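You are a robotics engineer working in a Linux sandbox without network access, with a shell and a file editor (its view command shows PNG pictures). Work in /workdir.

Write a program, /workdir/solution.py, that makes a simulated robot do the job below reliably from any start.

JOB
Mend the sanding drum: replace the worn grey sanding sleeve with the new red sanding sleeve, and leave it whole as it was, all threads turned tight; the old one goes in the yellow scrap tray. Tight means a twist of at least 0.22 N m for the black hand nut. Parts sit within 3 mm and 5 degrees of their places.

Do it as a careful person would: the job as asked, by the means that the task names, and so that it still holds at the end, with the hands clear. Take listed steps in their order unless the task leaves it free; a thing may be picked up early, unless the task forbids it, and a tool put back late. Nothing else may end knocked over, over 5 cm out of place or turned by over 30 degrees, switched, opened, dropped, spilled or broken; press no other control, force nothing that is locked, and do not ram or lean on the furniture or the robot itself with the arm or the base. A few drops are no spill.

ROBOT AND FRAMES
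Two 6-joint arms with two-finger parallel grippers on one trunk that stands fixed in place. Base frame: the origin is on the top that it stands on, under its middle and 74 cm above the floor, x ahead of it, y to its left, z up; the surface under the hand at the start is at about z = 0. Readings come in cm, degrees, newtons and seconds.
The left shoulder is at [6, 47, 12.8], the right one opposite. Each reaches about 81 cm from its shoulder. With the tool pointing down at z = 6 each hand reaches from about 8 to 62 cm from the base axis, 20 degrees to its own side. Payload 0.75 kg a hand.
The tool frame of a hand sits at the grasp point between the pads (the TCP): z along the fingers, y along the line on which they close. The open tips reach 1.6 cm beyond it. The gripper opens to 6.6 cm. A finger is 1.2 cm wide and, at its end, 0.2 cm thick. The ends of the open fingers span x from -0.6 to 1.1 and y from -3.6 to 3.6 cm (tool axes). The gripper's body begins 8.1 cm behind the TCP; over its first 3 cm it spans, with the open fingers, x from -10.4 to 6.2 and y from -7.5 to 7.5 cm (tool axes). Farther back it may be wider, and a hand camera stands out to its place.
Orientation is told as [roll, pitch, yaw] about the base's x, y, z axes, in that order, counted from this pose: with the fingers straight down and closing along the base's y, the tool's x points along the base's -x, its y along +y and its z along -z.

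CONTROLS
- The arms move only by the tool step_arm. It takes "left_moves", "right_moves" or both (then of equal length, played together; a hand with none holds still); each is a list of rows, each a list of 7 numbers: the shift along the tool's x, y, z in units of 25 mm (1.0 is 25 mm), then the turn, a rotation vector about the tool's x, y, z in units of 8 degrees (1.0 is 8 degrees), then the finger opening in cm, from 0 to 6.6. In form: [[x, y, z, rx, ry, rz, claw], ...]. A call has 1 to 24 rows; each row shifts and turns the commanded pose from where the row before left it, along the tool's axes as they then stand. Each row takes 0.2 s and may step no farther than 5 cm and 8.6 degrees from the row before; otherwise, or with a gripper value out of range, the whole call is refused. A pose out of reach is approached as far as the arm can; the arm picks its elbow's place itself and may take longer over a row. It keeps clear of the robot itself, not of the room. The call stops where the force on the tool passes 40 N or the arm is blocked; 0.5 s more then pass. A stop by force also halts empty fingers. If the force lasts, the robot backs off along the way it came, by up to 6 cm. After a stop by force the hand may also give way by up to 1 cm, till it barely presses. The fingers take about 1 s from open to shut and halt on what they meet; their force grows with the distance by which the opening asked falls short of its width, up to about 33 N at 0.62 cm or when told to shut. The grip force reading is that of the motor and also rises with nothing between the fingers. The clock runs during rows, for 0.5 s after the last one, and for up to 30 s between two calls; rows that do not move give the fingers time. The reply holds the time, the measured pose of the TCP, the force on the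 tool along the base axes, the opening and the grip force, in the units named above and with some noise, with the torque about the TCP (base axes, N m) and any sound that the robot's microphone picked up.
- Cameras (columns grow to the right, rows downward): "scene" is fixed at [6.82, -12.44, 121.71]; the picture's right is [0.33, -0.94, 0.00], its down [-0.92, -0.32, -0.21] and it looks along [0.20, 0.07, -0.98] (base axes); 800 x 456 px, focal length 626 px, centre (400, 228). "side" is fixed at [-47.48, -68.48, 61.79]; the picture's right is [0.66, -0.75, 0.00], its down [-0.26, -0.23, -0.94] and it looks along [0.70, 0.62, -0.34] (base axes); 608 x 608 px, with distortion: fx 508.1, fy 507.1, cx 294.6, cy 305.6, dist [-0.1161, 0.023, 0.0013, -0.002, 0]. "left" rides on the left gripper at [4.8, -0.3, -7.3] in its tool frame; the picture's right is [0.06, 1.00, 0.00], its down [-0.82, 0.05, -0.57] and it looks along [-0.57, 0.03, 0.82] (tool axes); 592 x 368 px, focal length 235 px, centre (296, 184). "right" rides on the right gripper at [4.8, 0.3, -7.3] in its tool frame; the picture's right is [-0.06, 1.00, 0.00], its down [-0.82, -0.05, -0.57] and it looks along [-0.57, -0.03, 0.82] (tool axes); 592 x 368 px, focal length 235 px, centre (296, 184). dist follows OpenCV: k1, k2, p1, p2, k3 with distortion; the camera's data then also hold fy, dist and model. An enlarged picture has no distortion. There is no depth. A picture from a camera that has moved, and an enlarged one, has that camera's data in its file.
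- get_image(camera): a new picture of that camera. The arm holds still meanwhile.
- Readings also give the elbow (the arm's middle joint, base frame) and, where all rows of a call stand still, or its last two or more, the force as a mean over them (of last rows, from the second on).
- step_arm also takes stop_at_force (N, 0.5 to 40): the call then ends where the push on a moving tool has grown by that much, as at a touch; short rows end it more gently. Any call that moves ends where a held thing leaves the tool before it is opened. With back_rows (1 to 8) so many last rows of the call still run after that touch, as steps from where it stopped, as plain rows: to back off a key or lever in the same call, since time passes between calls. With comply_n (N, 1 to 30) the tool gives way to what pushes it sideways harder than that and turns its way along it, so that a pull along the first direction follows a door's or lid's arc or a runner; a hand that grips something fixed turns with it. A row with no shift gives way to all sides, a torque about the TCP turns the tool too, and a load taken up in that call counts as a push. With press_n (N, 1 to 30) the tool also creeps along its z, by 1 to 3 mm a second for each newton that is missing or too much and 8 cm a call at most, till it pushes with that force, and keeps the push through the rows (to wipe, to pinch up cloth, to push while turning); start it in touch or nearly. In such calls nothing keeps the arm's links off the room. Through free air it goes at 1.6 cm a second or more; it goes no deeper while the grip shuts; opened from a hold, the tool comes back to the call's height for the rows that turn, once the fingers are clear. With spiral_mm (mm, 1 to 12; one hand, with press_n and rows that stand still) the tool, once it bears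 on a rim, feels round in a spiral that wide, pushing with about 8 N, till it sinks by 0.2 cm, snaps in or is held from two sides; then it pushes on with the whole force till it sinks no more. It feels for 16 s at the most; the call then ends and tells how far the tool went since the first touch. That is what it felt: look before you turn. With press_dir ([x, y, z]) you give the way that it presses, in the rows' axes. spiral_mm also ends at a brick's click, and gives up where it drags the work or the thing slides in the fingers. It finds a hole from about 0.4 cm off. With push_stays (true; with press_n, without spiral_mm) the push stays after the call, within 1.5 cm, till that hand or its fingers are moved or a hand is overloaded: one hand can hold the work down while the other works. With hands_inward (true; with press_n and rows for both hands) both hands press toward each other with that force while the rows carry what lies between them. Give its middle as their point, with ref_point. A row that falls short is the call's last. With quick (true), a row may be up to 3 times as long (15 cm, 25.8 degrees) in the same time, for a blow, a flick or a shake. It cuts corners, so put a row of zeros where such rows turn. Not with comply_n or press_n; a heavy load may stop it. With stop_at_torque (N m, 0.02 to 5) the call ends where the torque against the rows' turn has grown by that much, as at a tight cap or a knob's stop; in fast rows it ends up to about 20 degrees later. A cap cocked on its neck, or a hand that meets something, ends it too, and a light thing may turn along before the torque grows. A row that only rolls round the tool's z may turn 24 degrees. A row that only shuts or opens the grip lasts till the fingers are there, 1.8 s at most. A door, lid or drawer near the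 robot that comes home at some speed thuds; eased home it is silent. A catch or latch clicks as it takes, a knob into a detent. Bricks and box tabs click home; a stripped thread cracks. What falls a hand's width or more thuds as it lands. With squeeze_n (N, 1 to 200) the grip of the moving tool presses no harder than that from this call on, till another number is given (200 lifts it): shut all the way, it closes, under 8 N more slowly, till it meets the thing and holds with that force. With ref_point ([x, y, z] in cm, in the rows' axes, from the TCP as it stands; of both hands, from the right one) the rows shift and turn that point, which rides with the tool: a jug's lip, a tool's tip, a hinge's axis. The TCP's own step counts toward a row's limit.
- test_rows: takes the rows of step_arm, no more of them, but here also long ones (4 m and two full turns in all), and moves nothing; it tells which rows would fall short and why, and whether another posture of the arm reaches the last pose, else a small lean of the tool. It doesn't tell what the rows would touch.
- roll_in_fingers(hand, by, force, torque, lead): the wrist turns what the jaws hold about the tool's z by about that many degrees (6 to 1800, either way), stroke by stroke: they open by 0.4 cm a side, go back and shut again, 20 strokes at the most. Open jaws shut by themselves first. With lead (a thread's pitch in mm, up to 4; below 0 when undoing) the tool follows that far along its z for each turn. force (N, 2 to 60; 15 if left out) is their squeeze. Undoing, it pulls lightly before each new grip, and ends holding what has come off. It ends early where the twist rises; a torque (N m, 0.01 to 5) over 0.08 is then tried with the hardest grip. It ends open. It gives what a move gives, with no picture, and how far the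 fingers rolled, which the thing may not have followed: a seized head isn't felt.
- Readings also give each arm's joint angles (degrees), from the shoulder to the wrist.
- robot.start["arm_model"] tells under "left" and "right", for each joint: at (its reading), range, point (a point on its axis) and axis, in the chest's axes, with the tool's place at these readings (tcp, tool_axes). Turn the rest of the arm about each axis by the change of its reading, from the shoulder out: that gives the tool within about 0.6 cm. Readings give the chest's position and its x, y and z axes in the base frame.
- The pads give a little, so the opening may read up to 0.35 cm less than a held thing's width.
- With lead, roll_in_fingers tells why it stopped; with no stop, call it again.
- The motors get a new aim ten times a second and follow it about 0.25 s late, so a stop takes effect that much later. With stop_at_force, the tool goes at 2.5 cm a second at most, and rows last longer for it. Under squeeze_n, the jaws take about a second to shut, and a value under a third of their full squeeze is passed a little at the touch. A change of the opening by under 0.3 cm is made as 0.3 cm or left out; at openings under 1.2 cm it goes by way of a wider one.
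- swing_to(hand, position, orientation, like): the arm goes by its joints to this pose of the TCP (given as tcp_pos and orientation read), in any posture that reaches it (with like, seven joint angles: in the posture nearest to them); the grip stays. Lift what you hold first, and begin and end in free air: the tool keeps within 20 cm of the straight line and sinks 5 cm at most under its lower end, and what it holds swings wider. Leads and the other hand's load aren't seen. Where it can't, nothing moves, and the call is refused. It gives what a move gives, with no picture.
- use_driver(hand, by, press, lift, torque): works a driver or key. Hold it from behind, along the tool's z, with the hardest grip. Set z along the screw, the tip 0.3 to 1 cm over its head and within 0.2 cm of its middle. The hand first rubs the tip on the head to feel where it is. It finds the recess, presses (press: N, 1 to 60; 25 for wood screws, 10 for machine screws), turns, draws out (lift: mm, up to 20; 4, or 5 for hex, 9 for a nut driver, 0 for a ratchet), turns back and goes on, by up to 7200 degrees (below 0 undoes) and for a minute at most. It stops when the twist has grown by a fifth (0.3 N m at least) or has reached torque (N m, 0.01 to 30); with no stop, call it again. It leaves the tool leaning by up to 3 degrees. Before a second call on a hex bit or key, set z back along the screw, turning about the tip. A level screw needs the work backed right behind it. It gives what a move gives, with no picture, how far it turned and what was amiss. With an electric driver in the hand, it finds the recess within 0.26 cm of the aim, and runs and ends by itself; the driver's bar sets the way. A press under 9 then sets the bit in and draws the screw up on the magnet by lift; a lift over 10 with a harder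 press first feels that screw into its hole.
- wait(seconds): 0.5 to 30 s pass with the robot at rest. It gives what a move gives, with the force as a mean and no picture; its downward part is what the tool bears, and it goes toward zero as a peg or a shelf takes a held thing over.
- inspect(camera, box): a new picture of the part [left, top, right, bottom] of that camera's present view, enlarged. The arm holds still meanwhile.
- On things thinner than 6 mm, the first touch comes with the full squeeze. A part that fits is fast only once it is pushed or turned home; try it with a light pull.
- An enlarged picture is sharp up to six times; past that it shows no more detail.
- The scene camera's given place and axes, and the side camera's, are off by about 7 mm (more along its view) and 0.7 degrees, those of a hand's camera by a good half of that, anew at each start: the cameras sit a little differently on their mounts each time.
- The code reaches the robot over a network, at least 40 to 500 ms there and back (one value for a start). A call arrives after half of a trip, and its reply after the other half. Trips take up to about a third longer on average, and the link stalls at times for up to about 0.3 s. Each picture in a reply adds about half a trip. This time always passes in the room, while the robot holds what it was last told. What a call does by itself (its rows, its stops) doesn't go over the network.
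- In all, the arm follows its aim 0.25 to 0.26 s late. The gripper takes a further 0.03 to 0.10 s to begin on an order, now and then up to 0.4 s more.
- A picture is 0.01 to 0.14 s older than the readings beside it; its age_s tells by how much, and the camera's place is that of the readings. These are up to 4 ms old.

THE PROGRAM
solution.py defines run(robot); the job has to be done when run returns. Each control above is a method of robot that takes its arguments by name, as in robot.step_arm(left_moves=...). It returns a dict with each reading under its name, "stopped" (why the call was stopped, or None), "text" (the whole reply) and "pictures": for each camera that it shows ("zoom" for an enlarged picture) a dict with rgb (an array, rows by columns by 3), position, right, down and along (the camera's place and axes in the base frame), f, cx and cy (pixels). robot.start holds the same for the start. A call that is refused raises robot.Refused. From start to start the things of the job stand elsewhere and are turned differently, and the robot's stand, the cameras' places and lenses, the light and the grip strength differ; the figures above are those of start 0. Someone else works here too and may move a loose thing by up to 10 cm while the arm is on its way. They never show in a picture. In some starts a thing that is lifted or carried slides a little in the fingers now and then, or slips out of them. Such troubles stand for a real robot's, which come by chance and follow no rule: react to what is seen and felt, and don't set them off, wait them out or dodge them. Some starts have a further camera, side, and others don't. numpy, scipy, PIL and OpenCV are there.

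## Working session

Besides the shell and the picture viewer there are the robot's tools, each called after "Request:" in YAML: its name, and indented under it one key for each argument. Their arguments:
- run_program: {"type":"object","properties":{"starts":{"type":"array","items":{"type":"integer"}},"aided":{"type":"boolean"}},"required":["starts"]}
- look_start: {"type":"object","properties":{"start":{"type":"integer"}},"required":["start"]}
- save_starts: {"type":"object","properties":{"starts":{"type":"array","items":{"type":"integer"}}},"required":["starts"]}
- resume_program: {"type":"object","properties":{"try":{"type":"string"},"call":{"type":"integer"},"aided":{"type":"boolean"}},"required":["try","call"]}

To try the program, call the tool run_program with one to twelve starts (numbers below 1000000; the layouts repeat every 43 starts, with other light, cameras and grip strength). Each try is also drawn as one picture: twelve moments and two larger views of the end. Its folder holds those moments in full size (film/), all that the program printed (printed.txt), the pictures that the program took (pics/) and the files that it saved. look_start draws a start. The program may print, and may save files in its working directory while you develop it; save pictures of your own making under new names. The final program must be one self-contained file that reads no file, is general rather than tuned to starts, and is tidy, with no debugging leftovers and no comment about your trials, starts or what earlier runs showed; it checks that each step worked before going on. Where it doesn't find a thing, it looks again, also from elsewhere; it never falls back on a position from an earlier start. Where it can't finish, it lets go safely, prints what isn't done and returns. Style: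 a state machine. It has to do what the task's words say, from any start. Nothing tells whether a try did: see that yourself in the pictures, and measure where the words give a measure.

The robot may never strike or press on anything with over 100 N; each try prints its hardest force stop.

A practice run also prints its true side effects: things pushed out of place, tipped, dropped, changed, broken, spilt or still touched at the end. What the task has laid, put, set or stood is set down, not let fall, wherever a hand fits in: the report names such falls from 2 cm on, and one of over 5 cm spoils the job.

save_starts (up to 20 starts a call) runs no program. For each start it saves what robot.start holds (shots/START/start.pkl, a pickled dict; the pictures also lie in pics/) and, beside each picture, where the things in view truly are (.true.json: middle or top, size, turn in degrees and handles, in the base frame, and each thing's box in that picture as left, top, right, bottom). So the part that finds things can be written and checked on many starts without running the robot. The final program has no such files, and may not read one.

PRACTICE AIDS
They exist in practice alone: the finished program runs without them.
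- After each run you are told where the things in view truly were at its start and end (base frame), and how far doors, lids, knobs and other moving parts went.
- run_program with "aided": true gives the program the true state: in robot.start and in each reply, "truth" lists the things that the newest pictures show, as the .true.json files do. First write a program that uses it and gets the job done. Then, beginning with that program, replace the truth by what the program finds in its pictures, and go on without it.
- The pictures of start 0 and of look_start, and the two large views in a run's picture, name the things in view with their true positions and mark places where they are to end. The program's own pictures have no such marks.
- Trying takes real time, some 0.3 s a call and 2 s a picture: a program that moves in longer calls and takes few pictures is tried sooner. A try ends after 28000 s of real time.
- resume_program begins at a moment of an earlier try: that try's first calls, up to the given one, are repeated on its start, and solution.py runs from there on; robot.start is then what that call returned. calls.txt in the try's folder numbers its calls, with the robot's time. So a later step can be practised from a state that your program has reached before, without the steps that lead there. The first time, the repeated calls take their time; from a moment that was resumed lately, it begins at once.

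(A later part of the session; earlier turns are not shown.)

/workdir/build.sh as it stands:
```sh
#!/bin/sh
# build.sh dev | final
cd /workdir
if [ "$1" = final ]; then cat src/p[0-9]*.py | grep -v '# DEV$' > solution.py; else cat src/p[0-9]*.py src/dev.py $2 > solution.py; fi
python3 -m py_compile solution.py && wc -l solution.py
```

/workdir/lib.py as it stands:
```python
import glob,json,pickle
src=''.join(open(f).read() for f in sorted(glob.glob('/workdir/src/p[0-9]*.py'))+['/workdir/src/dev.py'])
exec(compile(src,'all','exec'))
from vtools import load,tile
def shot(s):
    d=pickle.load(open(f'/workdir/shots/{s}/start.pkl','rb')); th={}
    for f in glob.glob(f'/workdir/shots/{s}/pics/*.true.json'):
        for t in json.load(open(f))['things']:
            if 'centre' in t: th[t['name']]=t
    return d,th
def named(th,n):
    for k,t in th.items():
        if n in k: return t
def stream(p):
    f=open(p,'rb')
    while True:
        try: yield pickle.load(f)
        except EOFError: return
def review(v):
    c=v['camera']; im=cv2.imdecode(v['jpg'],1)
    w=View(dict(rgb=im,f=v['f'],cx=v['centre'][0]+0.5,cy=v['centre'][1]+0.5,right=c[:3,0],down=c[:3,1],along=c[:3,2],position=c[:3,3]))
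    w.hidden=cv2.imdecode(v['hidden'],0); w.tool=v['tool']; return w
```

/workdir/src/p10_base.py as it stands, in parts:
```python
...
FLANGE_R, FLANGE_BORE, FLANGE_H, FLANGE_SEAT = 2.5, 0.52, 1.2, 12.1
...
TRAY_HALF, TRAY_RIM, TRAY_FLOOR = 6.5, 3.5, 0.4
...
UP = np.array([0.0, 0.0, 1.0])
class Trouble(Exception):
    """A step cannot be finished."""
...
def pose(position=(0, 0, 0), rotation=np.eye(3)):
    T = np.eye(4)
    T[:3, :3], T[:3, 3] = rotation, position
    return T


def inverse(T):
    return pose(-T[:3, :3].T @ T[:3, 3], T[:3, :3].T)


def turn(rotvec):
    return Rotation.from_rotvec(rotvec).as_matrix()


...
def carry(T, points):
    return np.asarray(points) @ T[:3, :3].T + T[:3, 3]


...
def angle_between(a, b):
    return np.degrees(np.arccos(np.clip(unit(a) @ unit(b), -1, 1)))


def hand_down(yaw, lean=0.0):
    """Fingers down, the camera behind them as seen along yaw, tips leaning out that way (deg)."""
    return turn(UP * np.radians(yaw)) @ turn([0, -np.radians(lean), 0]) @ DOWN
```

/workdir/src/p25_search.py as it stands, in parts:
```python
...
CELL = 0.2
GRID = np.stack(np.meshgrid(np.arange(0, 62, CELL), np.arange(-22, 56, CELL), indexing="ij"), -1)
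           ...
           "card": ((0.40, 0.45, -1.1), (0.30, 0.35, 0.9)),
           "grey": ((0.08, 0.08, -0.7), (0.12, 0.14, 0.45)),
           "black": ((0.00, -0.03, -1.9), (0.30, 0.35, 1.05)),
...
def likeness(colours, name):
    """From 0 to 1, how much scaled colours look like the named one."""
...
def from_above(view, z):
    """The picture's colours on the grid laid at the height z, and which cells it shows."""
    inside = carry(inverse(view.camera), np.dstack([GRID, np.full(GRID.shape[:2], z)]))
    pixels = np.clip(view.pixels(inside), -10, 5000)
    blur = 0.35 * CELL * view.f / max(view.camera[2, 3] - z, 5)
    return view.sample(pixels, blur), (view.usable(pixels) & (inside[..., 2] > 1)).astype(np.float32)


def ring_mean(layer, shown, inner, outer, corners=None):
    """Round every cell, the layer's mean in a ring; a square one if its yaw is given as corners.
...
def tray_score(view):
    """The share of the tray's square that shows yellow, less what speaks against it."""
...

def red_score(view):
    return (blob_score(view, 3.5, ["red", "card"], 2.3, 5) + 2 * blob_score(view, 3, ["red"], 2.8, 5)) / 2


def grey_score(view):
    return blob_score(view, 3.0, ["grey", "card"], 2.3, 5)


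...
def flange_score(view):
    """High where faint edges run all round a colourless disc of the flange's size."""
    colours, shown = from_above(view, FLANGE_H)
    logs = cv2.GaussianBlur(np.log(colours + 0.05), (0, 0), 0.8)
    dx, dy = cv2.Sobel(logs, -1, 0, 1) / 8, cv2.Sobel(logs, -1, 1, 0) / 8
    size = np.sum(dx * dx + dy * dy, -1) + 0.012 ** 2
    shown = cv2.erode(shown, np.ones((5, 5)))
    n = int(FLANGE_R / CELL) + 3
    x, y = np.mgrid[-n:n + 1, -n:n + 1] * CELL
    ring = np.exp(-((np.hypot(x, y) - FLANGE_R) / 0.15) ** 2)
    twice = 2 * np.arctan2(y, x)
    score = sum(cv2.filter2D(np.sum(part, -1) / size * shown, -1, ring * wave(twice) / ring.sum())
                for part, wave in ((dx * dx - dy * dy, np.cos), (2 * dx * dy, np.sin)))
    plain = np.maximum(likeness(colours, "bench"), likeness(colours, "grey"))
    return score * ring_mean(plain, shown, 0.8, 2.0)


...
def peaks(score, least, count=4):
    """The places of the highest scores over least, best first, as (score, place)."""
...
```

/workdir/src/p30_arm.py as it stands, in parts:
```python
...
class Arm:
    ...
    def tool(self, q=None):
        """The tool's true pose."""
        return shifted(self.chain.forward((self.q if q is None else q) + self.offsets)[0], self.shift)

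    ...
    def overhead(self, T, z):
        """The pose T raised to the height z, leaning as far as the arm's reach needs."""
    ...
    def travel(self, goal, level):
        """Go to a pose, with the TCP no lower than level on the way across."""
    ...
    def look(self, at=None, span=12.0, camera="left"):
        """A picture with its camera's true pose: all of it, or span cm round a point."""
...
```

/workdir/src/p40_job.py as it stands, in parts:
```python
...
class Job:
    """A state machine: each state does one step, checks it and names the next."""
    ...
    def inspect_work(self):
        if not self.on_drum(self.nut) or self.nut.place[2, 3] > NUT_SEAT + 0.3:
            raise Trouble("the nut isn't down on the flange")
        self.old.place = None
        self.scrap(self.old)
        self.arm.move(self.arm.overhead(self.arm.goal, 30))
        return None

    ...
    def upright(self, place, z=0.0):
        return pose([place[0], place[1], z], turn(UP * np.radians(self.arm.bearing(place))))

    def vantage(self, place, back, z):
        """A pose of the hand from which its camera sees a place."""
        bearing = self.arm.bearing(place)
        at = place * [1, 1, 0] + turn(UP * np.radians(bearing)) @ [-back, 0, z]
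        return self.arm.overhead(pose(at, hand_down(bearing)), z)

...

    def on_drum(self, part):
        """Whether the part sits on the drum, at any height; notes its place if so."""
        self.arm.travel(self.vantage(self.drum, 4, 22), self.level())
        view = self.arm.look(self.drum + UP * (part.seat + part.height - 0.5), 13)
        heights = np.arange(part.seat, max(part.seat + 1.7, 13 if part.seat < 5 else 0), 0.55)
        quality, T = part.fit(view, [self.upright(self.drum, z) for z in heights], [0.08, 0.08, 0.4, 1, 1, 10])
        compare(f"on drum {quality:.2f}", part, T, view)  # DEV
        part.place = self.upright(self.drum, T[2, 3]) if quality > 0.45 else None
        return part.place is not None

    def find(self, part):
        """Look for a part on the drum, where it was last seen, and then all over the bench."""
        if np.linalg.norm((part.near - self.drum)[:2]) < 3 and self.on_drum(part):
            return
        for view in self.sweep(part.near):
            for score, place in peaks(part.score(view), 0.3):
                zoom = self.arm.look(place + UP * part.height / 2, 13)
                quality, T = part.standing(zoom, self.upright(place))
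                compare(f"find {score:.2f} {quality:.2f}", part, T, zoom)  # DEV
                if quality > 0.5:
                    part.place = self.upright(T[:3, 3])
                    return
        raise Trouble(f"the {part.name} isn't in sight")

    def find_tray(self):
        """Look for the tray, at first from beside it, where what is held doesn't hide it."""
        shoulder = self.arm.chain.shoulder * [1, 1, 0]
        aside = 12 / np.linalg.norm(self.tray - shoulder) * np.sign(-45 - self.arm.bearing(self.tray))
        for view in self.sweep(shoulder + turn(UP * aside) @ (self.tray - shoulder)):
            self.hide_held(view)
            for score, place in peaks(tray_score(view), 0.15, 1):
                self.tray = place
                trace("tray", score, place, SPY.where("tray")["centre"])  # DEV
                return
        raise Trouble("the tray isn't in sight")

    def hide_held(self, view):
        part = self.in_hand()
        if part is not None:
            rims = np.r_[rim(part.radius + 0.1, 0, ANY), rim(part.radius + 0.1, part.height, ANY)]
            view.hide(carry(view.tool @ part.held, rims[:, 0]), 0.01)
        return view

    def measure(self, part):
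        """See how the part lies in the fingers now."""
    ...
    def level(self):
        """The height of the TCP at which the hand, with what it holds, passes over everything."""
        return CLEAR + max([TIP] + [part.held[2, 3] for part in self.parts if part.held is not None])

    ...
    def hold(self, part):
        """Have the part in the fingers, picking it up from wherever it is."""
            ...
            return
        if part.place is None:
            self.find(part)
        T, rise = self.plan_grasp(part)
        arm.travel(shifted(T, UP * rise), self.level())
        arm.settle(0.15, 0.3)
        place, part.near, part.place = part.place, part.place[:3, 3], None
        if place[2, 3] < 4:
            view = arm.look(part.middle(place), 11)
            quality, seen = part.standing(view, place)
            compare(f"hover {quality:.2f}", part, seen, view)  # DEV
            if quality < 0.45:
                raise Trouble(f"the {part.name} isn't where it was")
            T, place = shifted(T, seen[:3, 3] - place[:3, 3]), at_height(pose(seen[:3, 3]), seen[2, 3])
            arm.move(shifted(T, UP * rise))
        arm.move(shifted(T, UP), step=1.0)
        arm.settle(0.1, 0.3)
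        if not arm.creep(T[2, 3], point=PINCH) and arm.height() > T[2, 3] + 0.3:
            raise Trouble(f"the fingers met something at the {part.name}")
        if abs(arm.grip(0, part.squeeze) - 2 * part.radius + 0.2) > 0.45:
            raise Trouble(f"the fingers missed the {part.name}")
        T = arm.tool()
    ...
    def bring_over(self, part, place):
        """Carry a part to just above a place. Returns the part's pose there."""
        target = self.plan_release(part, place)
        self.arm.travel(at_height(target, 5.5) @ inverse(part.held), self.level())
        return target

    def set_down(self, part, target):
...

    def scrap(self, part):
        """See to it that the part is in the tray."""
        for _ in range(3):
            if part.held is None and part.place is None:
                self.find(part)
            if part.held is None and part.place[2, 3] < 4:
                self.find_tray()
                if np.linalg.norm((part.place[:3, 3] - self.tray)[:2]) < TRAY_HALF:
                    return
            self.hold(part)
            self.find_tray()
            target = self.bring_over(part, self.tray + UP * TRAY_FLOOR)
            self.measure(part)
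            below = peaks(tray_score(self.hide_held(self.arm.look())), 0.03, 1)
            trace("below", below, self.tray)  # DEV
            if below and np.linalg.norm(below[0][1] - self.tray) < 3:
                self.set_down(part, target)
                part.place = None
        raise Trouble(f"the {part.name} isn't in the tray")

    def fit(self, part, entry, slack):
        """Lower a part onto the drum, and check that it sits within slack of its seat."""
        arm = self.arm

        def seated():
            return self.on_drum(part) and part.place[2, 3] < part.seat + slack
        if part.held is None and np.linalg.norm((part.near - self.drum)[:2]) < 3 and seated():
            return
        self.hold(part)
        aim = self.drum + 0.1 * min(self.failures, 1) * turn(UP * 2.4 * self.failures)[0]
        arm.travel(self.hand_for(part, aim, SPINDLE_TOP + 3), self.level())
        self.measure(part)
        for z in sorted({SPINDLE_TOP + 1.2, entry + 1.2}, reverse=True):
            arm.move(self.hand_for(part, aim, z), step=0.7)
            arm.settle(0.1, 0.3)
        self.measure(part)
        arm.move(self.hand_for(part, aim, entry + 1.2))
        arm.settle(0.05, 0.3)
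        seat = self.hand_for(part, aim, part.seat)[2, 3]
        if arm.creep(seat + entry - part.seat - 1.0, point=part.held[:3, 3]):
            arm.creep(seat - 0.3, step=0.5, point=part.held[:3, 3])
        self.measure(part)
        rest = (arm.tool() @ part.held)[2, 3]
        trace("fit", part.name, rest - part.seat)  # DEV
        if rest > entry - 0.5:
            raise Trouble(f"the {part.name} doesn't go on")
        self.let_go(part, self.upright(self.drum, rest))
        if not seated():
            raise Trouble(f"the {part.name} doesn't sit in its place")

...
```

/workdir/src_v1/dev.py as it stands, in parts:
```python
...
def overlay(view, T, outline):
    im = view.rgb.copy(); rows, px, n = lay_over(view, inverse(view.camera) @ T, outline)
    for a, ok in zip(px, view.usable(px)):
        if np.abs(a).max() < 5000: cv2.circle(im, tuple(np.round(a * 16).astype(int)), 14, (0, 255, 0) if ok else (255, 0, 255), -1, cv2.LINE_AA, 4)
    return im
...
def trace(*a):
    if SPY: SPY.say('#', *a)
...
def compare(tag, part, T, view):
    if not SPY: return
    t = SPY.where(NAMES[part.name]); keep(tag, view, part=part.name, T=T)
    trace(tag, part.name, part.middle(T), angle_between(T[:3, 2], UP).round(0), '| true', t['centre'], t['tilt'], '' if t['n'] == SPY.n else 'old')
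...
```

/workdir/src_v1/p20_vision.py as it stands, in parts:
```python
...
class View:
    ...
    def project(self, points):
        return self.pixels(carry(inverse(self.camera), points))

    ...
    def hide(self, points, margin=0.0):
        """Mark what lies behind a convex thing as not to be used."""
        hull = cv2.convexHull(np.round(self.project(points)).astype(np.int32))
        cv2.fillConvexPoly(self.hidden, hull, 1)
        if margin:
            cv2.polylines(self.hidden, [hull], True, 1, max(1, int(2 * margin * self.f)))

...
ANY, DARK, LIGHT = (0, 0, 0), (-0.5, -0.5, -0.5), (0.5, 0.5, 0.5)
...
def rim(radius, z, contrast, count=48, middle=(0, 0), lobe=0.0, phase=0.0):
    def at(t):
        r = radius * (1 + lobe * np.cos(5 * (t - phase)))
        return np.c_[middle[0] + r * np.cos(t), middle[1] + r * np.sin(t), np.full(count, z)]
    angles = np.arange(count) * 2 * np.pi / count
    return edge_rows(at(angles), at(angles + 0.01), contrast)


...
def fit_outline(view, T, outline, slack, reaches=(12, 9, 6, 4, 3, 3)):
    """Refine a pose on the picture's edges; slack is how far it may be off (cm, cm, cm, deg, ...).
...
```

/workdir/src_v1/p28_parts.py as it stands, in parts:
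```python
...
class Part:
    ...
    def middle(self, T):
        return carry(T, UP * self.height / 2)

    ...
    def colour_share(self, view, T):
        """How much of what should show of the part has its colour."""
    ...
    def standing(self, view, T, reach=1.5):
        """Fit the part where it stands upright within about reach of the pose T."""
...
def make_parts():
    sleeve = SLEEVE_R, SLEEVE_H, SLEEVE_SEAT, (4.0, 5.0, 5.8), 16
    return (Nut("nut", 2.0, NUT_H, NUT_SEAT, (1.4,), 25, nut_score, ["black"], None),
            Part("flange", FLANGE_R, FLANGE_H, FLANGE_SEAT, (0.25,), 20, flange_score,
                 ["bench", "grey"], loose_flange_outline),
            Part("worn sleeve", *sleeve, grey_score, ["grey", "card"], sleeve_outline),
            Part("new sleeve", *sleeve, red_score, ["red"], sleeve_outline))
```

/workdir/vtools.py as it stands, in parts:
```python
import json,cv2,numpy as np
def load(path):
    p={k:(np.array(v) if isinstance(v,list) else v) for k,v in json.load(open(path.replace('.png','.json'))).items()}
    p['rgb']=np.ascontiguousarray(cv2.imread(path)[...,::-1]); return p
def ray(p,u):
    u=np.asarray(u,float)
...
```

```bash
cd /workdir && python3 - <<'E'
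def sub(f,a,b):
    s=open(f).read(); assert s.count(a)==1,(f,a,s.count(a)); open(f,'w').write(s.replace(a,b))
def between(f,a,b,new):
    s=open(f).read(); i=s.index(a); j=s.index(b,i); open(f,'w').write(s[:i]+new+s[j:])
f='src/p25_search.py'
sub(f,'"grey": ((0.08, 0.08, -0.7), (0.12, 0.14, 0.45)),','"grey": ((0.09, 0.10, -0.85), (0.13, 0.17, 0.55)),\n           "metal": ((0.00, 0.00, 0.0), (0.13, 0.16, 1.1)),')
sub(f,'["grey", "card"], 2.3, 5)','["grey", "card", "black"], 2.3, 5)')
sub(f,'''    plain = np.maximum(likeness(colours, "bench"), likeness(colours, "grey"))
    return score * ring_mean(plain, shown, 0.8, 2.0)''','''    return score * ring_mean(likeness(colours, "metal"), shown, 0.8, 2.0)''')
sub(f,'def red_score','''def tray_filled(view, tray):
    """Whether something as big as a sleeve covers the floor of the tray."""
    colours, shown = from_above(view, TRAY_RIM - 0.5)
    floor = (np.linalg.norm(GRID - tray[:2], axis=-1) < TRAY_HALF - 1) * shown
    return np.sum(floor * (likeness(colours, "yellow") < 0.3)) * CELL ** 2 > 12


def red_score''')
sub('src/p28_parts.py','["bench", "grey"], loose','["metal"], loose')
E
cat > v7.py <<'E'
from lib import *
def area(view,tray):
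    colours, shown = from_above(view, TRAY_RIM - 0.5)
    floor = (np.linalg.norm(GRID - tray[:2], axis=-1) < TRAY_HALF - 1) * shown
    return np.sum(floor * (likeness(colours, "yellow") < 0.3)) * CELL ** 2
for s in (0,2,11,13,14,15,16,17,18,19,20,21):
    out=[];k=0
    for v in stream(f'runs/014_start{s}/views.pkl'):
        if v['tag']=='wide':
            k+=1
            if k>7: break
            w=review(v)
            if k<3: w.hide(carry(w.tool @ held, np.r_[rim(2.4, 0, ANY), rim(2.4, 7.5, ANY)][:, 0]), 0.01)
            p=peaks(tray_score(w),0.05,1)
            out.append(f"{p[0][0]:.2f}/{np.linalg.norm(p[0][1][:2]-named(v['truth'],'tray')['centre'][:2]):.1f}/{area(w,p[0][1]):.0f}" if p else '-')
        if v['tag'].startswith('held'): held=inverse(v['tool'])@v['T']
    print(s,*out)
E
python3 v7.py; python3 v6.py
```

```text
0 0.24/0.5/0 0.34/0.5/0 0.34/0.6/25 0.19/0.6/26 0.50/0.5/24 - -
2 0.24/0.8/0 0.38/0.8/0 0.48/0.9/24 0.44/0.9/24 0.58/0.9/28 0.06/0.9/36 -
11 0.32/0.7/0 0.40/0.8/0 0.51/0.7/19 0.44/0.7/20 0.51/0.7/25 0.10/0.7/22 0.29/0.9/23
13 0.16/0.2/0 0.37/0.5/0 0.33/0.4/20 0.39/0.4/21 0.06/0.4/26 0.29/0.5/27 -
14 0.73/0.7/0 0.41/0.5/0 0.50/0.6/20 0.49/0.6/20 0.52/0.6/26 0.08/0.6/31 0.25/0.8/28
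15 0.70/0.9/0 0.41/0.9/0 0.59/1.1/29 0.46/1.1/28 0.50/0.9/36 0.19/1.1/2 0.32/1.1/6
16 0.22/0.1/0 0.42/0.1/0 0.47/0.1/19 0.49/0.1/19 0.14/0.1/26 0.36/0.1/27 -
17 0.41/0.6/0 0.46/0.3/0 0.36/0.3/20 0.38/0.3/20 0.16/0.5/15 0.33/0.3/16 0.25/0.7/0
18 0.75/0.4/0 0.42/0.2/0 0.59/0.4/29 0.59/0.4/29 0.40/0.4/33 0.49/0.2/37 0.13/0.4/0
19 0.88/1.2/0 0.39/0.5/0 0.64/1.2/21 0.53/1.0/25 0.64/1.2/25 0.43/1.2/36 -
20 0.61/0.1/0 0.42/0.1/0 0.48/0.3/20 0.50/0.3/21 0.20/0.3/24 0.29/0.1/31 0.24/0.9/0
21 0.40/0.9/0 0.41/0.8/0 0.36/0.9/20 0.40/0.9/20 0.18/1.0/19 0.30/0.9/15 0.14/1.1/0
nut 35 rank {0: 8, 1: 8, 3: 5, 2: 4, 4: 8, 5: 1, 6: 1} score [0.48 0.55 0.71] dist [0.69 1.37 1.53] cands 6.5 []
flange 34 rank {0: 34} score [0.56 0.69 0.9 ] dist [0.21 0.42 1.67] cands 7.1 []
grey 29 rank {9: 28, 2: 1} score [0. 0. 0.] dist [0.  0.  1.1] cands 7.8 [(0, 3), (0, 4), (0, 5), (0, 6), (2, 3), (2, 4), (2, 5), (2, 6), (11, 3), (11, 4), (11, 5), (13, 3)]
red 33 rank {0: 28, 6: 1, 2: 1, 4: 2, 1: 1} score [0.28 0.38 1.03] dist [0.71 1.15 1.26] cands 6.8 [(11, 9), (16, 10)]
```

```bash
cd /workdir && python3 - <<'E'
def sub(f,a,b):
    s=open(f).read(); assert s.count(a)==1,(f,a,s.count(a)); open(f,'w').write(s.replace(a,b))
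def between(f,a,b,new):
    s=open(f).read(); i=s.index(a); j=s.index(b,i); open(f,'w').write(s[:i]+new+s[j:])
sub('src/p25_search.py','["grey", "card", "black"], 2.3, 5)','["grey", "black"], 2.3, 5)')
f='src/p40_job.py'
between(f,'    def scrap(self, part):','    def fit(self, part, entry','''    def scrap(self, part):
        """Stand the part in the tray, unless it is there."""
        if part.held is None and not self.near_drum(part) and self.tray_is_filled():
            return
        self.hold(part)
        self.find_tray()
        target = self.bring_over(part, self.tray + UP * TRAY_FLOOR)
        self.measure(part)
        below = peaks(tray_score(self.hide_held(self.arm.look())), 0.1, 1)
        trace("below", below, self.tray)  # DEV
        if not below or np.linalg.norm(below[0][1] - self.tray) > 3:
            raise Trouble("the tray isn't where it was")
        self.set_down(part, target)
        if not self.tray_is_filled():
            part.place = None
            raise Trouble(f"the {part.name} isn't in the tray")

''')
sub(f,'        self.old.place = None\n','')
sub(f,'if part.held is None and np.linalg.norm((part.near - self.drum)[:2]) < 3 and seated():','if part.held is None and self.near_drum(part) and seated():')
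between(f,'    def find(self, part):','    def find_tray','''    def near_drum(self, part):
        return np.linalg.norm((part.near - self.drum)[:2]) < 3

    def find(self, part):
        """Look for a part on the drum, where it was last seen, and then all over the bench."""
        if self.near_drum(part) and self.on_drum(part):
            return
        for view in self.sweep(part.near):
            score = part.score(view) / (1 + (np.linalg.norm(GRID - part.near[:2], axis=-1) / 30) ** 2)
            for _, place in peaks(score, 0.15):
                T = self.sight(part, self.upright(place))
                if T is not None and self.confirm(part, T):
                    return
        raise Trouble(f"the {part.name} isn't in sight")

    def sight(self, part, guess):
        """The pose of the part if a close look shows it near the guess, or None."""
        view = self.arm.look(part.middle(guess), 12)
        quality, T = part.standing(view, guess)
        compare(f"sight {quality:.2f}", part, T, view)  # DEV
        return T if quality > 0.5 else None

    def confirm(self, part, T):
        """Whether the part shows at the same place from elsewhere, unlike a picture of it."""
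        arm = self.arm
        aside = 9 * turn(UP * np.radians(arm.bearing(T[:3, 3])))[:, 1]
        aside *= np.sign(aside @ (T[:3, 3] - arm.tool()[:3, 3]))
        arm.travel(self.vantage(T[:3, 3] + aside, 7), self.level())
        again = self.sight(part, T)
        if again is not None and np.linalg.norm(again[:3, 3] - T[:3, 3]) < 0.8:
            part.place = self.upright(again[:3, 3])
        return part.place is not None

''')
sub(f,'''    def hide_held(self, view):''','''    def tray_is_filled(self):
        self.find_tray()
        return tray_filled(next(self.sweep(self.tray)), self.tray)

    def hide_held(self, view):''')
between(f,'    def vantage(self','    def on_drum','''    def vantage(self, place, back, z=29.0):
        """A pose of the hand, this far back from a place, from which its camera sees it."""
        arm = self.arm
        bearing = arm.bearing(place)
        far = np.clip(np.linalg.norm((place - arm.chain.shoulder)[:2]) - back, 25, 46)
        at = arm.chain.shoulder * [1, 1, 0] + turn(UP * np.radians(bearing)) @ [far, 0, z]
        return arm.overhead(pose(at, hand_down(bearing)), z)

    def sweep(self, near):
        """Wide pictures from above a place, and then from all over the bench."""
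        shoulder = self.arm.chain.shoulder * [1, 1, 0]
        places = [shoulder + turn(UP * np.radians(bearing)) @ [far, 0, 0]
                  for far in (30, 48) for bearing in (-15, -40, -60, -78)]
        for place in [near] + sorted(places, key=lambda place: np.linalg.norm(place - near)):
            self.arm.travel(self.vantage(place, 7), self.level())
            yield self.arm.look()

''')
between(f,'            view = arm.look(part.middle(place), 11)','            T, place = shifted','''            seen = self.sight(part, place)
            if seen is None:
                raise Trouble(f"the {part.name} isn't where it was")
''')
E
sed -i 's/(held|hover|on drum|find \\S+)/(held|sight|on drum)/' stats.py; ./build.sh dev
```

```text
1382 solution.py
```

```bash
cd /workdir && cat > src/dev_find.py <<'E'

_hold = Job.hold
def hold(self, part):
    if part.held is None and part.place is not None and part.place[2, 3] < 4:
        part.place = None
    return _hold(self, part)
Job.hold = hold
E
./build.sh dev src/dev_find.py
```

```text
1389 solution.py
```

Request:
run_program:
  starts: [22,23]
  aided: true

```text
start 22: the program ran to its end; ended at 704 s after 475 calls; force stops 0; side effects: none; picture: runs/015_start22/film.png
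truly, at the start (base frame, cm): new red sanding sleeve middle [28.3, 5.2, 3.8], turned -79.0 degrees; aluminium drum flange middle [30.8, 14.7, 12.7], turned -90.0 degrees; black hand nut middle [30.8, 14.7, 15.0], turned -90.0 degrees; worn grey sanding sleeve middle [30.8, 14.7, 8.4], turned -90.0 degrees; yellow scrap tray top [18.0, 26.5, 0.4], turned -73.0 degrees; leaflet middle [54.2, -44.8, 13.3], turned -90.0 degrees; yellow scrap tray middle [18.0, 26.5, 1.8], turned -73.0 degrees; cork backing block middle [21.8, -21.8, 1.5], turned -90.0 degrees; leaflet middle [53.3, 19.9, 13.3], turned -92.0 degrees; turned cherry bowl middle [34.8, -16.3, 2.8], turned -90.0 degrees
truly, at the end (base frame, cm): new red sanding sleeve middle [30.9, 14.8, 8.3], turned -67.0 degrees; aluminium drum flange middle [30.9, 14.7, 12.7], turned -89.0 degrees; black hand nut middle [30.8, 14.7, 14.9], turned 147.0 degrees; worn grey sanding sleeve middle [18.3, 27.0, 4.2], turned -100.0 degrees; yellow scrap tray top [18.1, 26.5, 0.4], turned -73.0 degrees; yellow scrap tray middle [18.1, 26.5, 1.8], turned -73.0 degrees; leaflet middle [54.2, -44.8, 13.3], turned -90.0 degrees; cork backing block middle [21.8, -21.8, 1.5], turned -90.0 degrees; leaflet middle [53.3, 19.9, 13.3], turned -92.0 degrees; turned cherry bowl middle [34.8, -16.3, 2.8], turned -90.0 degrees
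The drum has its new sleeve, the nut is tight and the old sleeve is in the tray.

start 23: the program ran to its end; ended at 749 s after 462 calls; force stops 0; side effects: none; picture: runs/015_start23/film.png
truly, at the start (base frame, cm): new red sanding sleeve middle [34.9, -1.0, 3.8], turned 124.0 degrees; aluminium drum flange middle [30.8, 14.7, 12.7], turned -90.0 degrees; black hand nut middle [30.8, 14.7, 15.0], turned -90.0 degrees; worn grey sanding sleeve middle [30.8, 14.7, 8.4], turned -90.0 degrees; yellow scrap tray top [30.4, 35.6, 0.4], turned -59.0 degrees; leaflet middle [54.2, -44.8, 13.3], turned -90.0 degrees; yellow scrap tray middle [30.4, 35.6, 1.8], turned -59.0 degrees; cork backing block middle [21.8, -21.8, 1.5], turned -90.0 degrees; leaflet middle [54.7, 12.9, 13.3], turned -89.0 degrees; turned cherry bowl middle [34.8, -16.3, 2.8], turned -90.0 degrees
truly, at the end (base frame, cm): new red sanding sleeve middle [30.8, 14.8, 8.4], turned 131.0 degrees; aluminium drum flange middle [30.8, 14.6, 12.7], turned -90.0 degrees; black hand nut middle [30.8, 14.7, 14.9], turned 157.0 degrees; worn grey sanding sleeve middle [30.5, 35.9, 4.2], turned -62.0 degrees; yellow scrap tray top [30.4, 35.6, 0.4], turned -59.0 degrees; yellow scrap tray middle [30.4, 35.6, 1.8], turned -59.0 degrees; leaflet middle [54.2, -44.8, 13.3], turned -90.0 degrees; cork backing block middle [21.8, -21.8, 1.5], turned -90.0 degrees; leaflet middle [54.7, 12.9, 13.3], turned -89.0 degrees; turned cherry bowl middle [34.8, -16.3, 2.8], turned -90.0 degrees
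park_flange: the arm stopped: stopped in row 3 (left hand): the held thing left the tool; the commanded pose is now the measured one
The drum has its new sleeve, the nut is tight and the old sleeve is in the tray.
```

```bash
cd /workdir && n=$(grep -n TROUBLE runs/015_start23/trace.txt | head -1 | cut -d: -f1); sed -n "$((n-16)),$((n+12))p" runs/015_start23/trace.txt | cut -c1-230; python3 stats.py 015 | cut -c1-250
```

```text
103 step_arm n3 {'squeeze_n': 20} t209.5 [31.14, 14.82, 14.05] [-0.9, 1.3, -51.4] F[3.5, -3.7, 10.8] Mz0.0 w4.69 g19.2 
104 step_arm n3  t210.8 [31.09, 14.84, 14.06] [-0.9, 1.4, -51.3] F[0.3, -0.6, -3.8] Mz-0.01 w4.69 g19.3 
# creep 13.93/-3/0.7
105 step_arm n3  t212.0 [31.05, 14.83, 14.45] [-0.9, 1.6, -51.4] F[-2.1, 1.0, -6.5] Mz0.02 w4.69 g19.5 
# creep 14.32/-6/0.2
106 step_arm n3  t213.3 [31.08, 14.83, 14.86] [-1.1, 1.9, -51.4] F[-1.6, 0.5, -6.5] Mz0.03 w4.69 g19.4 
# creep 14.72/-7/0.3
107 step_arm n3  t214.5 [31.06, 14.83, 15.04] [-1.1, 2.0, -51.7] F[0.5, -1.6, -7.8] Mz0.0 w4.69 g19.2 
# creep 14.90/-7/0.2
108 step_arm n3  t215.8 [31.07, 14.83, 15.27] [-1.0, 2.0, -51.7] F[3.2, -3.8, -6.1] Mz-0.01 w4.69 g19.3 
# creep 15.13/-6/0.2
109 step_arm n3  t217.0 [31.07, 14.84, 15.67] [-1.0, 2.2, -51.8] F[4.6, -5.2, -8.6] Mz0.0 w4.69 g19.1 
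# creep 15.53/-9/0.2
110 step_arm n3  t218.3 [31.05, 14.86, 16.21] [-1.0, 1.5, -51.5] F[4.9, -4.4, -8.0] Mz-0.01 w4.69 g19.6 
# creep 16.08/-7/0.2
111 step_arm n3  t220.1 [30.92, 15.03, 17.11] [-1.0, 1.7, -51.5] F[-0.8, 0.2, 0.1] Mz-0.01 w1.93 g0.1 ['stopped in row 3 (left hand): the held thing left the tool; the commanded pose is now the measured one']
# TROUBLE park_flange the arm stopped: stopped in row 3 (left hand): the held thing left the tool; the commanded pose is now the measured one
112 step_arm n5  t221.7 [30.92, 15.04, 17.11] [-0.9, 1.7, -51.5] F[0.4, 0.6, -0.1] Mz-0.03 w0.0 g25.4 
# LOST flange [31.22 15.09 15.76]
113 step_arm n3 {'squeeze_n': 200} t223.8 [30.92, 15.04, 17.12] [-0.9, 1.7, -51.5] F[-1.1, 1.6, -2.0] Mz-0.01 w6.6 g0.0 
114 step_arm n6  t225.6 [30.86, 15.16, 19.85] [-0.9, 2.7, -51.6] F[-2.5, 1.3, -4.9] Mz0.02 w6.6 g0.0 
# state park_flange
115 step_arm n6  t227.4 [28.59, 18.07, 21.54] [-1.1, 2.0, -51.5] F[6.6, -8.5, 2.6] Mz0.01 w6.6 g0.0 
116 inspect {'camera': 'left', 'box': [150, 68, 425, 239]}
# on drum 0.70 flange [31.45 14.89 12.64] 0.0 | true [30.8, 14.8, 12.7] 0 
# plan flange 0.0 9.5 [52. 12. 91.  1. 78. -0.]
117 step_arm n7  t229.8 [30.92, 15.05, 21.82] [-1.1, 1.0, -51.6] F[-6.6, 7.5, -3.9] Mz0.01 w6.6 g0.0 
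118 step_arm n4  t231.2 [31.06, 14.81, 18.81] [-1.1, 0.6, -51.5] F[1.8, -2.0, 3.9] Mz0.01 w6.6 g0.1 
119 step_arm n2  t232.3 [31.0, 14.86, 18.16] [-1.1, 1.0, -51.5] F[1.9, -2.5, 4.7] Mz-0.03 w6.6 g0.0 
22 
23 !111 'stopped in row 3 (left hand): the held thing left the tool; the commanded pose is now the measured one']; TROUBLE park_flange the arm stopped: stopped in row 3 (left hand): the held thing left the tool; the commanded; LOST flange [31.22 15.0
('held', 'flange') 12 q low [(0.69, '22'), (0.73, '22'), (0.77, '23'), (0.82, '22'), (0.82, '22')] med 0.82 maxerr [0.75 0.87 0.25] 22 tilt 2.0
('held', 'new sleeve') 8 q low [(0.85, '23'), (0.87, '22'), (0.89, '22'), (0.89, '23'), (0.91, '22')] med 0.9 maxerr [0.84 0.81 0.11] 22 tilt 0.0
('held', 'nut') 12 q low [(0.92, '23'), (0.95, '23'), (0.96, '22'), (0.98, '22'), (0.98, '22')] med 0.98 maxerr [0.75 0.87 0.27] 22 tilt 1.0
('held', 'worn sleeve') 4 q low [(0.86, '22'), (0.87, '23'), (0.91, '22'), (0.94, '23')] med 0.89 maxerr [0.71 0.77 0.03] 22 tilt 1.0
('on', 'flange') 5 q low [(0.68, '23'), (0.7, '23'), (0.8, '22'), (0.84, '22'), (0.87, '23')] med 0.8 maxerr [0.74 0.86 0.22] 22 tilt 0.0
('on', 'new sleeve') 2 q low [(0.93, '22'), (0.95, '23')] med 0.94 maxerr [0.77 0.78 0.16] 22 tilt 0.0
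('on', 'nut') 8 q low [(0.98, '22'), (1.0, '22'), (1.0, '22'), (1.0, '22'), (1.0, '23')] med 1.0 maxerr [0.77 0.82 0.06] 22 tilt 0.0
('on', 'worn sleeve') 2 q low [(0.89, '23'), (0.9, '22')] med 0.9 maxerr [0.73 0.81 0.09] 22 tilt 0.0
('sight', 'flange') 30 q low [(0.01, '23'), (0.02, '22'), (0.03, '23'), (0.03, '23'), (0.06, '22')] med 0.38 maxerr [0.69 1.3  0.05] 22 tilt 0.0
('sight', 'new sleeve') 6 q low [(0.83, '23'), (0.88, '22'), (0.91, '23'), (0.95, '22'), (0.95, '22')] med 0.93 maxerr [1.04 0.84 0.14] 22 tilt 0.0
('sight', 'nut') 6 q low [(0.75, '22'), (0.78, '23'), (0.8, '22'), (0.81, '23'), (0.89, '23')] med 0.8 maxerr [0.98 0.52 0.16] 22 tilt 0.0
```

```bash
cd /workdir && for s in 22 23; do grep -E "^# sight.*flange|get_image" runs/015_start$s/trace.txt | sed -n '5,40p' | cut -c1-120; done
```

```text
193 get_image {'camera': 'left'}
195 get_image {'camera': 'left'}
197 get_image {'camera': 'left'}
199 get_image {'camera': 'left'}
271 get_image {'camera': 'left'}
# sight 0.59 flange [37.39 31.1   0.57] 0.0 | true [37.0, 29.9, 0.6] 0 
# sight 0.48 flange [37.25 31.2   0.55] 0.0 | true [37.0, 29.9, 0.6] 0 
# sight 0.15 flange [40.33 26.82  0.61] 0.0 | true [37.0, 29.9, 0.6] 0 
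# sight 0.06 flange [29.46 27.22  0.59] 0.0 | true [37.0, 29.9, 0.6] 0 
# sight 0.17 flange [49.87 32.28  0.58] 0.0 | true [37.0, 29.9, 0.6] 0 
279 get_image {'camera': 'left'}
# sight 0.55 flange [37.52 30.99  0.57] 0.0 | true [37.0, 29.9, 0.6] 0 
# sight 0.46 flange [37.28 31.2   0.56] 0.0 | true [37.0, 29.9, 0.6] 0 
# sight 0.08 flange [40.3  24.22  0.6 ] 0.0 | true [37.0, 29.9, 0.6] 0 
# sight 0.02 flange [29.79 26.79  0.59] 0.0 | true [37.0, 29.9, 0.6] 0 
# sight 0.29 flange [46.34 28.67  0.6 ] 0.0 | true [37.0, 29.9, 0.6] 0 
287 get_image {'camera': 'left'}
# sight 0.45 flange [37.29 31.2   0.58] 0.0 | true [37.0, 29.9, 0.6] 0 
# sight 0.07 flange [29.15 27.64  0.59] 0.0 | true [37.0, 29.9, 0.6] 0 
# sight 0.24 flange [50.49 39.55  0.61] 0.0 | true [37.0, 29.9, 0.6] 0 
# sight 0.15 flange [50.33 32.45  0.61] 0.0 | true [37.0, 29.9, 0.6] 0 
293 get_image {'camera': 'left'}
# sight 0.59 flange [37.47 31.03  0.58] 0.0 | true [37.0, 29.9, 0.6] 0 
# sight 0.52 flange [37.27 31.2   0.57] 0.0 | true [37.0, 29.9, 0.6] 0 
# sight 0.60 flange [37.17 30.73  0.56] 0.0 | true [37.0, 29.9, 0.6] 0 
356 get_image {'camera': 'left'}
466 get_image {'camera': 'left'}
468 get_image {'camera': 'left'}
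470 get_image {'camera': 'left'}
472 get_image {'camera': 'left'}
474 get_image {'camera': 'left'}
207 get_image {'camera': 'left'}
284 get_image {'camera': 'left'}
# sight 0.60 flange [21.39  2.62  0.59] 0.0 | true [20.7, 2.6, 0.6] 0 
# sight 0.38 flange [21.34  2.67  0.58] 0.0 | true [20.7, 2.6, 0.6] 0 
# sight 0.03 flange [9.39 2.68 0.59] 0.0 | true [20.7, 2.6, 0.6] 0 
# sight 0.01 flange [20.54 10.18  0.59] 0.0 | true [20.7, 2.6, 0.6] 0 
# sight 0.38 flange [47.88 11.96  0.6 ] 0.0 | true [20.7, 2.6, 0.6] 0 
292 get_image {'camera': 'left'}
# sight 0.59 flange [21.34  2.64  0.6 ] 0.0 | true [20.7, 2.6, 0.6] 0 
# sight 0.48 flange [21.33  2.7   0.59] 0.0 | true [20.7, 2.6, 0.6] 0 
# sight 0.03 flange [20.39  8.2   0.61] 0.0 | true [20.7, 2.6, 0.6] 0 
# sight 0.08 flange [38.95 11.3   0.61] 0.0 | true [20.7, 2.6, 0.6] 0 
# sight 0.15 flange [47.91 10.27  0.61] 0.0 | true [20.7, 2.6, 0.6] 0 
300 get_image {'camera': 'left'}
# sight 0.51 flange [21.33  2.71  0.59] 0.0 | true [20.7, 2.6, 0.6] 0 
# sight 0.54 flange [21.38  2.59  0.59] 0.0 | true [20.7, 2.6, 0.6] 0 
# sight 0.80 flange [21.12  2.61  0.61] 0.0 | true [20.7, 2.6, 0.6] 0 
356 get_image {'camera': 'left'}
459 get_image {'camera': 'left'}
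461 get_image {'camera': 'left'}
```

```bash
cd /workdir && cat > v8.py <<'E'
from lib import *
ims=[]
for s in (22,23):
    vs=[v for v in stream(f'runs/015_start{s}/views.pkl') if v['tag'].startswith('sight') and v['part']=='flange' and np.linalg.norm(v['T'][:2,3]-named(v['truth'],'flange')['centre'][:2])<2]
    for v in vs[:3]+vs[-1:]:
        w=review(v); im=overlay(w,v['T'],loose_flange_outline); c=w.project(v['T'][:3,3]).astype(int)
        P=make_parts()[1]; print(v['tag'],P.colour_share(w,v['T']),w.f)
        ims.append(np.vstack([cv2.resize(cv2.getRectSubPix(i,(260,260),(float(c[0]),float(c[1]))),(390,390)) for i in (w.rgb,im)]))
cv2.imwrite('viz/a.png',cv2.resize(np.vstack([np.hstack(ims[:4]),np.hstack(ims[4:])]),None,fx=.75,fy=.75)[...,::-1])
E
python3 v8.py
```

```text
sight 0.59 0.9999525 1103.0
sight 0.48 0.9999442 1139.1
sight 0.55 0.9999072 1167.4
sight 0.60 0.99856406 361.5
sight 0.60 0.9998128 1121.9
sight 0.38 0.9949834 1139.1
sight 0.59 0.9999818 1120.8
sight 0.80 0.9993622 348.3
```

View /workdir/viz/a.png

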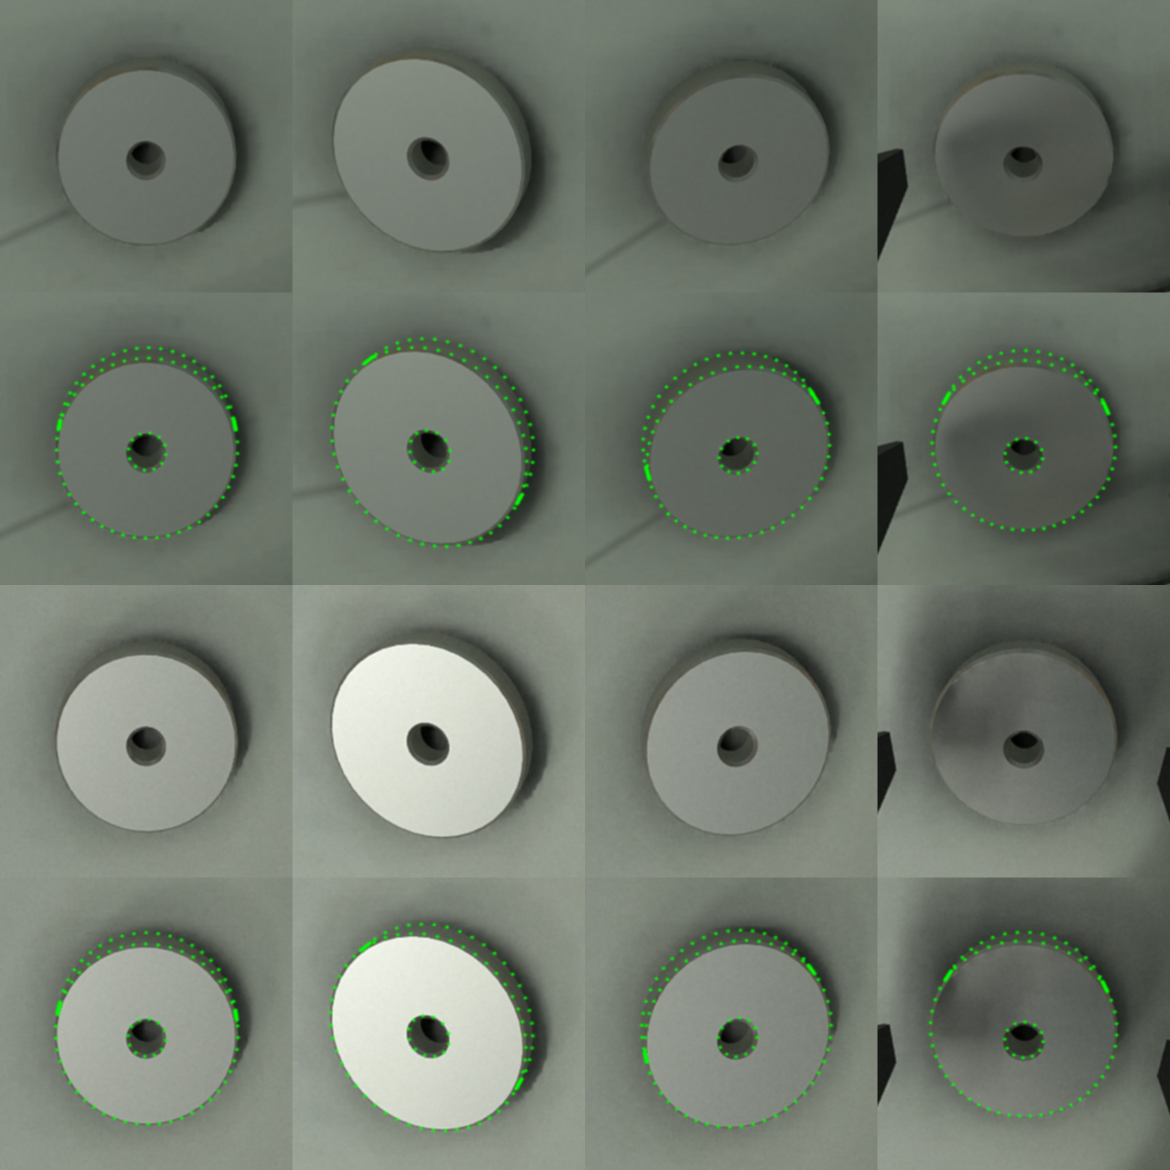

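```bash
cd /workdir && cat > v9.py <<'E'
from lib import *
import collections
data=[]
for d in sorted(glob.glob('runs/01[345]_start*')):
    for v in stream(d+'/views.pkl'):
        if v.get('part')=='flange':
            k=v['tag'].split()[0]; t=named(v['truth'],'flange')['centre']
            if k=='sight': k='false' if np.linalg.norm(v['T'][:2,3]-t[:2])>2.5 else 'far' if v['f']>800 else 'hover'
            data.append((k,v))
pickle.dump(data,open('flange_views.pkl','wb'))
data=[(k,v,review(v)) for k,v in data]
def mk(rt,rb,bore,nb,bottom=True):
    def outline(eye):
        rows=[rim(rt,FLANGE_H,ANY),rim(bore,FLANGE_H,ANY,nb)]
        if bottom:
            ring=rim(rb,0.07,ANY,24); rows.append(ring[np.sum(ring[:, 0, :2] * (eye[:2] - ring[:, 0, :2]), 1) > 0])
        return np.concatenate(rows)
    return outline
for name,o in [('old',loose_flange_outline)]+[((rt,b,bt),mk(rt,2.5,b,16,bt)) for rt,b,bt in ((2.40,.52,1),(2.42,.52,1),(2.44,.52,1),(2.46,.52,1),(2.44,.5,1),(2.44,.54,1),(2.42,.52,0),(2.44,.52,0))]:
    Q=collections.defaultdict(list); Z=collections.defaultdict(list)
    for k,v,w in data:
        T,q=fit_outline(w,v['T'],o,[.3,.3,.3,1,1,10],(9,6,4,3,3)); Q[k].append(q)
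        if k in('on','hover'): Z[k].append(T[2,3]-(12.1 if k=='on' else 0))
    print(name,{k:np.percentile(q,[0,50] if k!='false' else [50,100]).round(2).tolist() for k,q in Q.items()},{k:np.mean(z).round(2) for k,z in Z.items()})
E
python3 v9.py
```

```text
old {'on': [0.51, 0.71], 'held': [0.56, 0.79], 'hover': [0.62, 0.78], 'far': [0.37, 0.52], 'false': [0.09, 0.35]} {'on': np.float64(-0.01), 'hover': np.float64(-0.05)}
(2.4, 0.52, 1) {'on': [0.55, 0.74], 'held': [0.37, 0.76], 'hover': [0.65, 0.8], 'far': [0.67, 0.88], 'false': [0.08, 0.21]} {'on': np.float64(0.26), 'hover': np.float64(0.14)}
(2.42, 0.52, 1) {'on': [0.58, 0.77], 'held': [0.47, 0.76], 'hover': [0.65, 0.82], 'far': [0.72, 0.88], 'false': [0.09, 0.23]} {'on': np.float64(0.19), 'hover': np.float64(0.08)}
(2.44, 0.52, 1) {'on': [0.59, 0.78], 'held': [0.44, 0.72], 'hover': [0.62, 0.78], 'far': [0.65, 0.92], 'false': [0.06, 0.23]} {'on': np.float64(0.13), 'hover': np.float64(0.01)}
(2.46, 0.52, 1) {'on': [0.62, 0.76], 'held': [0.42, 0.64], 'hover': [0.62, 0.69], 'far': [0.58, 0.78], 'false': [0.08, 0.19]} {'on': np.float64(0.08), 'hover': np.float64(-0.04)}
(2.44, 0.5, 1) {'on': [0.55, 0.71], 'held': [0.5, 0.67], 'hover': [0.54, 0.67], 'far': [0.63, 0.76], 'false': [0.06, 0.23]} {'on': np.float64(0.14), 'hover': np.float64(0.02)}
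(2.44, 0.54, 1) {'on': [0.68, 0.8], 'held': [0.47, 0.75], 'hover': [0.64, 0.78], 'far': [0.75, 0.93], 'false': [0.06, 0.23]} {'on': np.float64(0.13), 'hover': np.float64(0.01)}
(2.42, 0.52, 0) {'on': [0.61, 0.78], 'held': [0.5, 0.75], 'hover': [0.7, 0.79], 'far': [0.69, 0.91], 'false': [0.05, 0.23]} {'on': np.float64(0.2), 'hover': np.float64(0.09)}
(2.44, 0.52, 0) {'on': [0.58, 0.78], 'held': [0.48, 0.72], 'hover': [0.67, 0.78], 'far': [0.71, 0.94], 'false': [0.06, 0.22]} {'on': np.float64(0.13), 'hover': np.float64(0.01)}
```

```bash
cd /workdir && cat > v10.py <<'E'
from lib import *
import collections
data=[(k,v,review(v)) for k,v in pickle.load(open('flange_views.pkl','rb'))]
def mk(rn,zn,rf,zf,bore,nb):
    def outline(eye):
        def facing(ring): return np.sum(ring[:, 0, :2] * (eye[:2] - ring[:, 0, :2]), 1) > 0
        a,b,c=rim(rn,zn,ANY),rim(rf,zf,ANY),rim(2.5,0.06,ANY,nb)
        return np.r_[a[facing(c if nb==48 else b)],b[~facing(b)],c[facing(c)],rim(bore,FLANGE_H,ANY,16)]
    return outline
for name,o in [('old',loose_flange_outline)]+[(a,mk(*a)) for a in ((2.44,1.2,2.44,1.2,.54,48),(2.44,1.2,2.5,1.14,.54,48),(2.42,1.2,2.5,1.12,.54,48),(2.40,1.2,2.5,1.1,.54,48),(2.44,1.2,2.47,1.18,.54,48),(2.45,1.2,2.45,1.2,.55,48),(2.45,1.2,2.45,1.2,.56,48))]:
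    Q=collections.defaultdict(list); Z=collections.defaultdict(list); D=[]
    for k,v,w in data:
        T,q=fit_outline(w,v['T'],o,[.3,.05,.5,.7,5,10] if k=='held' else [.3,.3,.3,1,1,10],(9,6,4,3,3)); Q[k].append(q)
        if k in('on','hover'): Z[k].append(T[2,3]-(12.1 if k=='on' else 0))
        if k=='held': D.append(np.r_[(inverse(v['tool'])@T)[:3,3]-(inverse(v['tool'])@v['T'])[:3,3],angle_between(T[:3,2],UP)-named(v['truth'],'flange')['tilt']])
    print(name,{k:np.percentile(q,[0,50] if k!='false' else [50,100]).round(2).tolist() for k,q in Q.items()},[float(np.mean(z).round(2)) for k,z in Z.items()],np.mean(D,0),np.std(D,0))
E
python3 v10.py
```

```text
old {'on': [0.51, 0.71], 'held': [0.51, 0.79], 'hover': [0.62, 0.78], 'far': [0.37, 0.52], 'false': [0.09, 0.35]} [-0.01, -0.05] [-0.   -0.    0.    0.37] [0.01 0.   0.02 1.25]
(2.44, 1.2, 2.44, 1.2, 0.54, 48) {'on': [0.6, 0.79], 'held': [0.5, 0.8], 'hover': [0.64, 0.8], 'far': [0.78, 0.89], 'false': [0.06, 0.25]} [0.13, 0.01] [ 0.04 -0.   -0.1   0.59] [0.04 0.01 0.06 0.85]
(2.44, 1.2, 2.5, 1.14, 0.54, 48) {'on': [0.7, 0.81], 'held': [0.48, 0.8], 'hover': [0.68, 0.79], 'far': [0.64, 0.74], 'false': [0.05, 0.25]} [0.08, -0.03] [ 0.03  0.   -0.07  0.64] [0.04 0.01 0.05 1.01]
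(2.42, 1.2, 2.5, 1.12, 0.54, 48) {'on': [0.69, 0.86], 'held': [0.53, 0.82], 'hover': [0.66, 0.83], 'far': [0.64, 0.8], 'false': [0.07, 0.23]} [0.12, 0.0] [ 0.03  0.   -0.08  0.28] [0.04 0.01 0.05 0.98]
(2.4, 1.2, 2.5, 1.1, 0.54, 48) {'on': [0.7, 0.84], 'held': [0.4, 0.82], 'hover': [0.65, 0.82], 'far': [0.67, 0.8], 'false': [0.08, 0.18]} [0.16, 0.03] [ 0.03  0.   -0.09  0.52] [0.04 0.01 0.05 1.29]
(2.44, 1.2, 2.47, 1.18, 0.54, 48) {'on': [0.67, 0.81], 'held': [0.55, 0.79], 'hover': [0.64, 0.8], 'far': [0.7, 0.83], 'false': [0.08, 0.25]} [0.1, -0.02] [ 0.03 -0.   -0.08  0.64] [0.04 0.01 0.06 0.94]
(2.45, 1.2, 2.45, 1.2, 0.55, 48) {'on': [0.63, 0.77], 'held': [0.56, 0.78], 'hover': [0.64, 0.77], 'far': [0.66, 0.8], 'false': [0.08, 0.21]} [0.11, -0.01] [ 0.03 -0.   -0.08  0.78] [0.04 0.01 0.06 1.  ]
(2.45, 1.2, 2.45, 1.2, 0.56, 48) {'on': [0.61, 0.77], 'held': [0.54, 0.78], 'hover': [0.66, 0.76], 'far': [0.66, 0.84], 'false': [0.08, 0.21]} [0.11, -0.02] [ 0.03 -0.   -0.07  0.87] [0.04 0.01 0.06 1.03]
```

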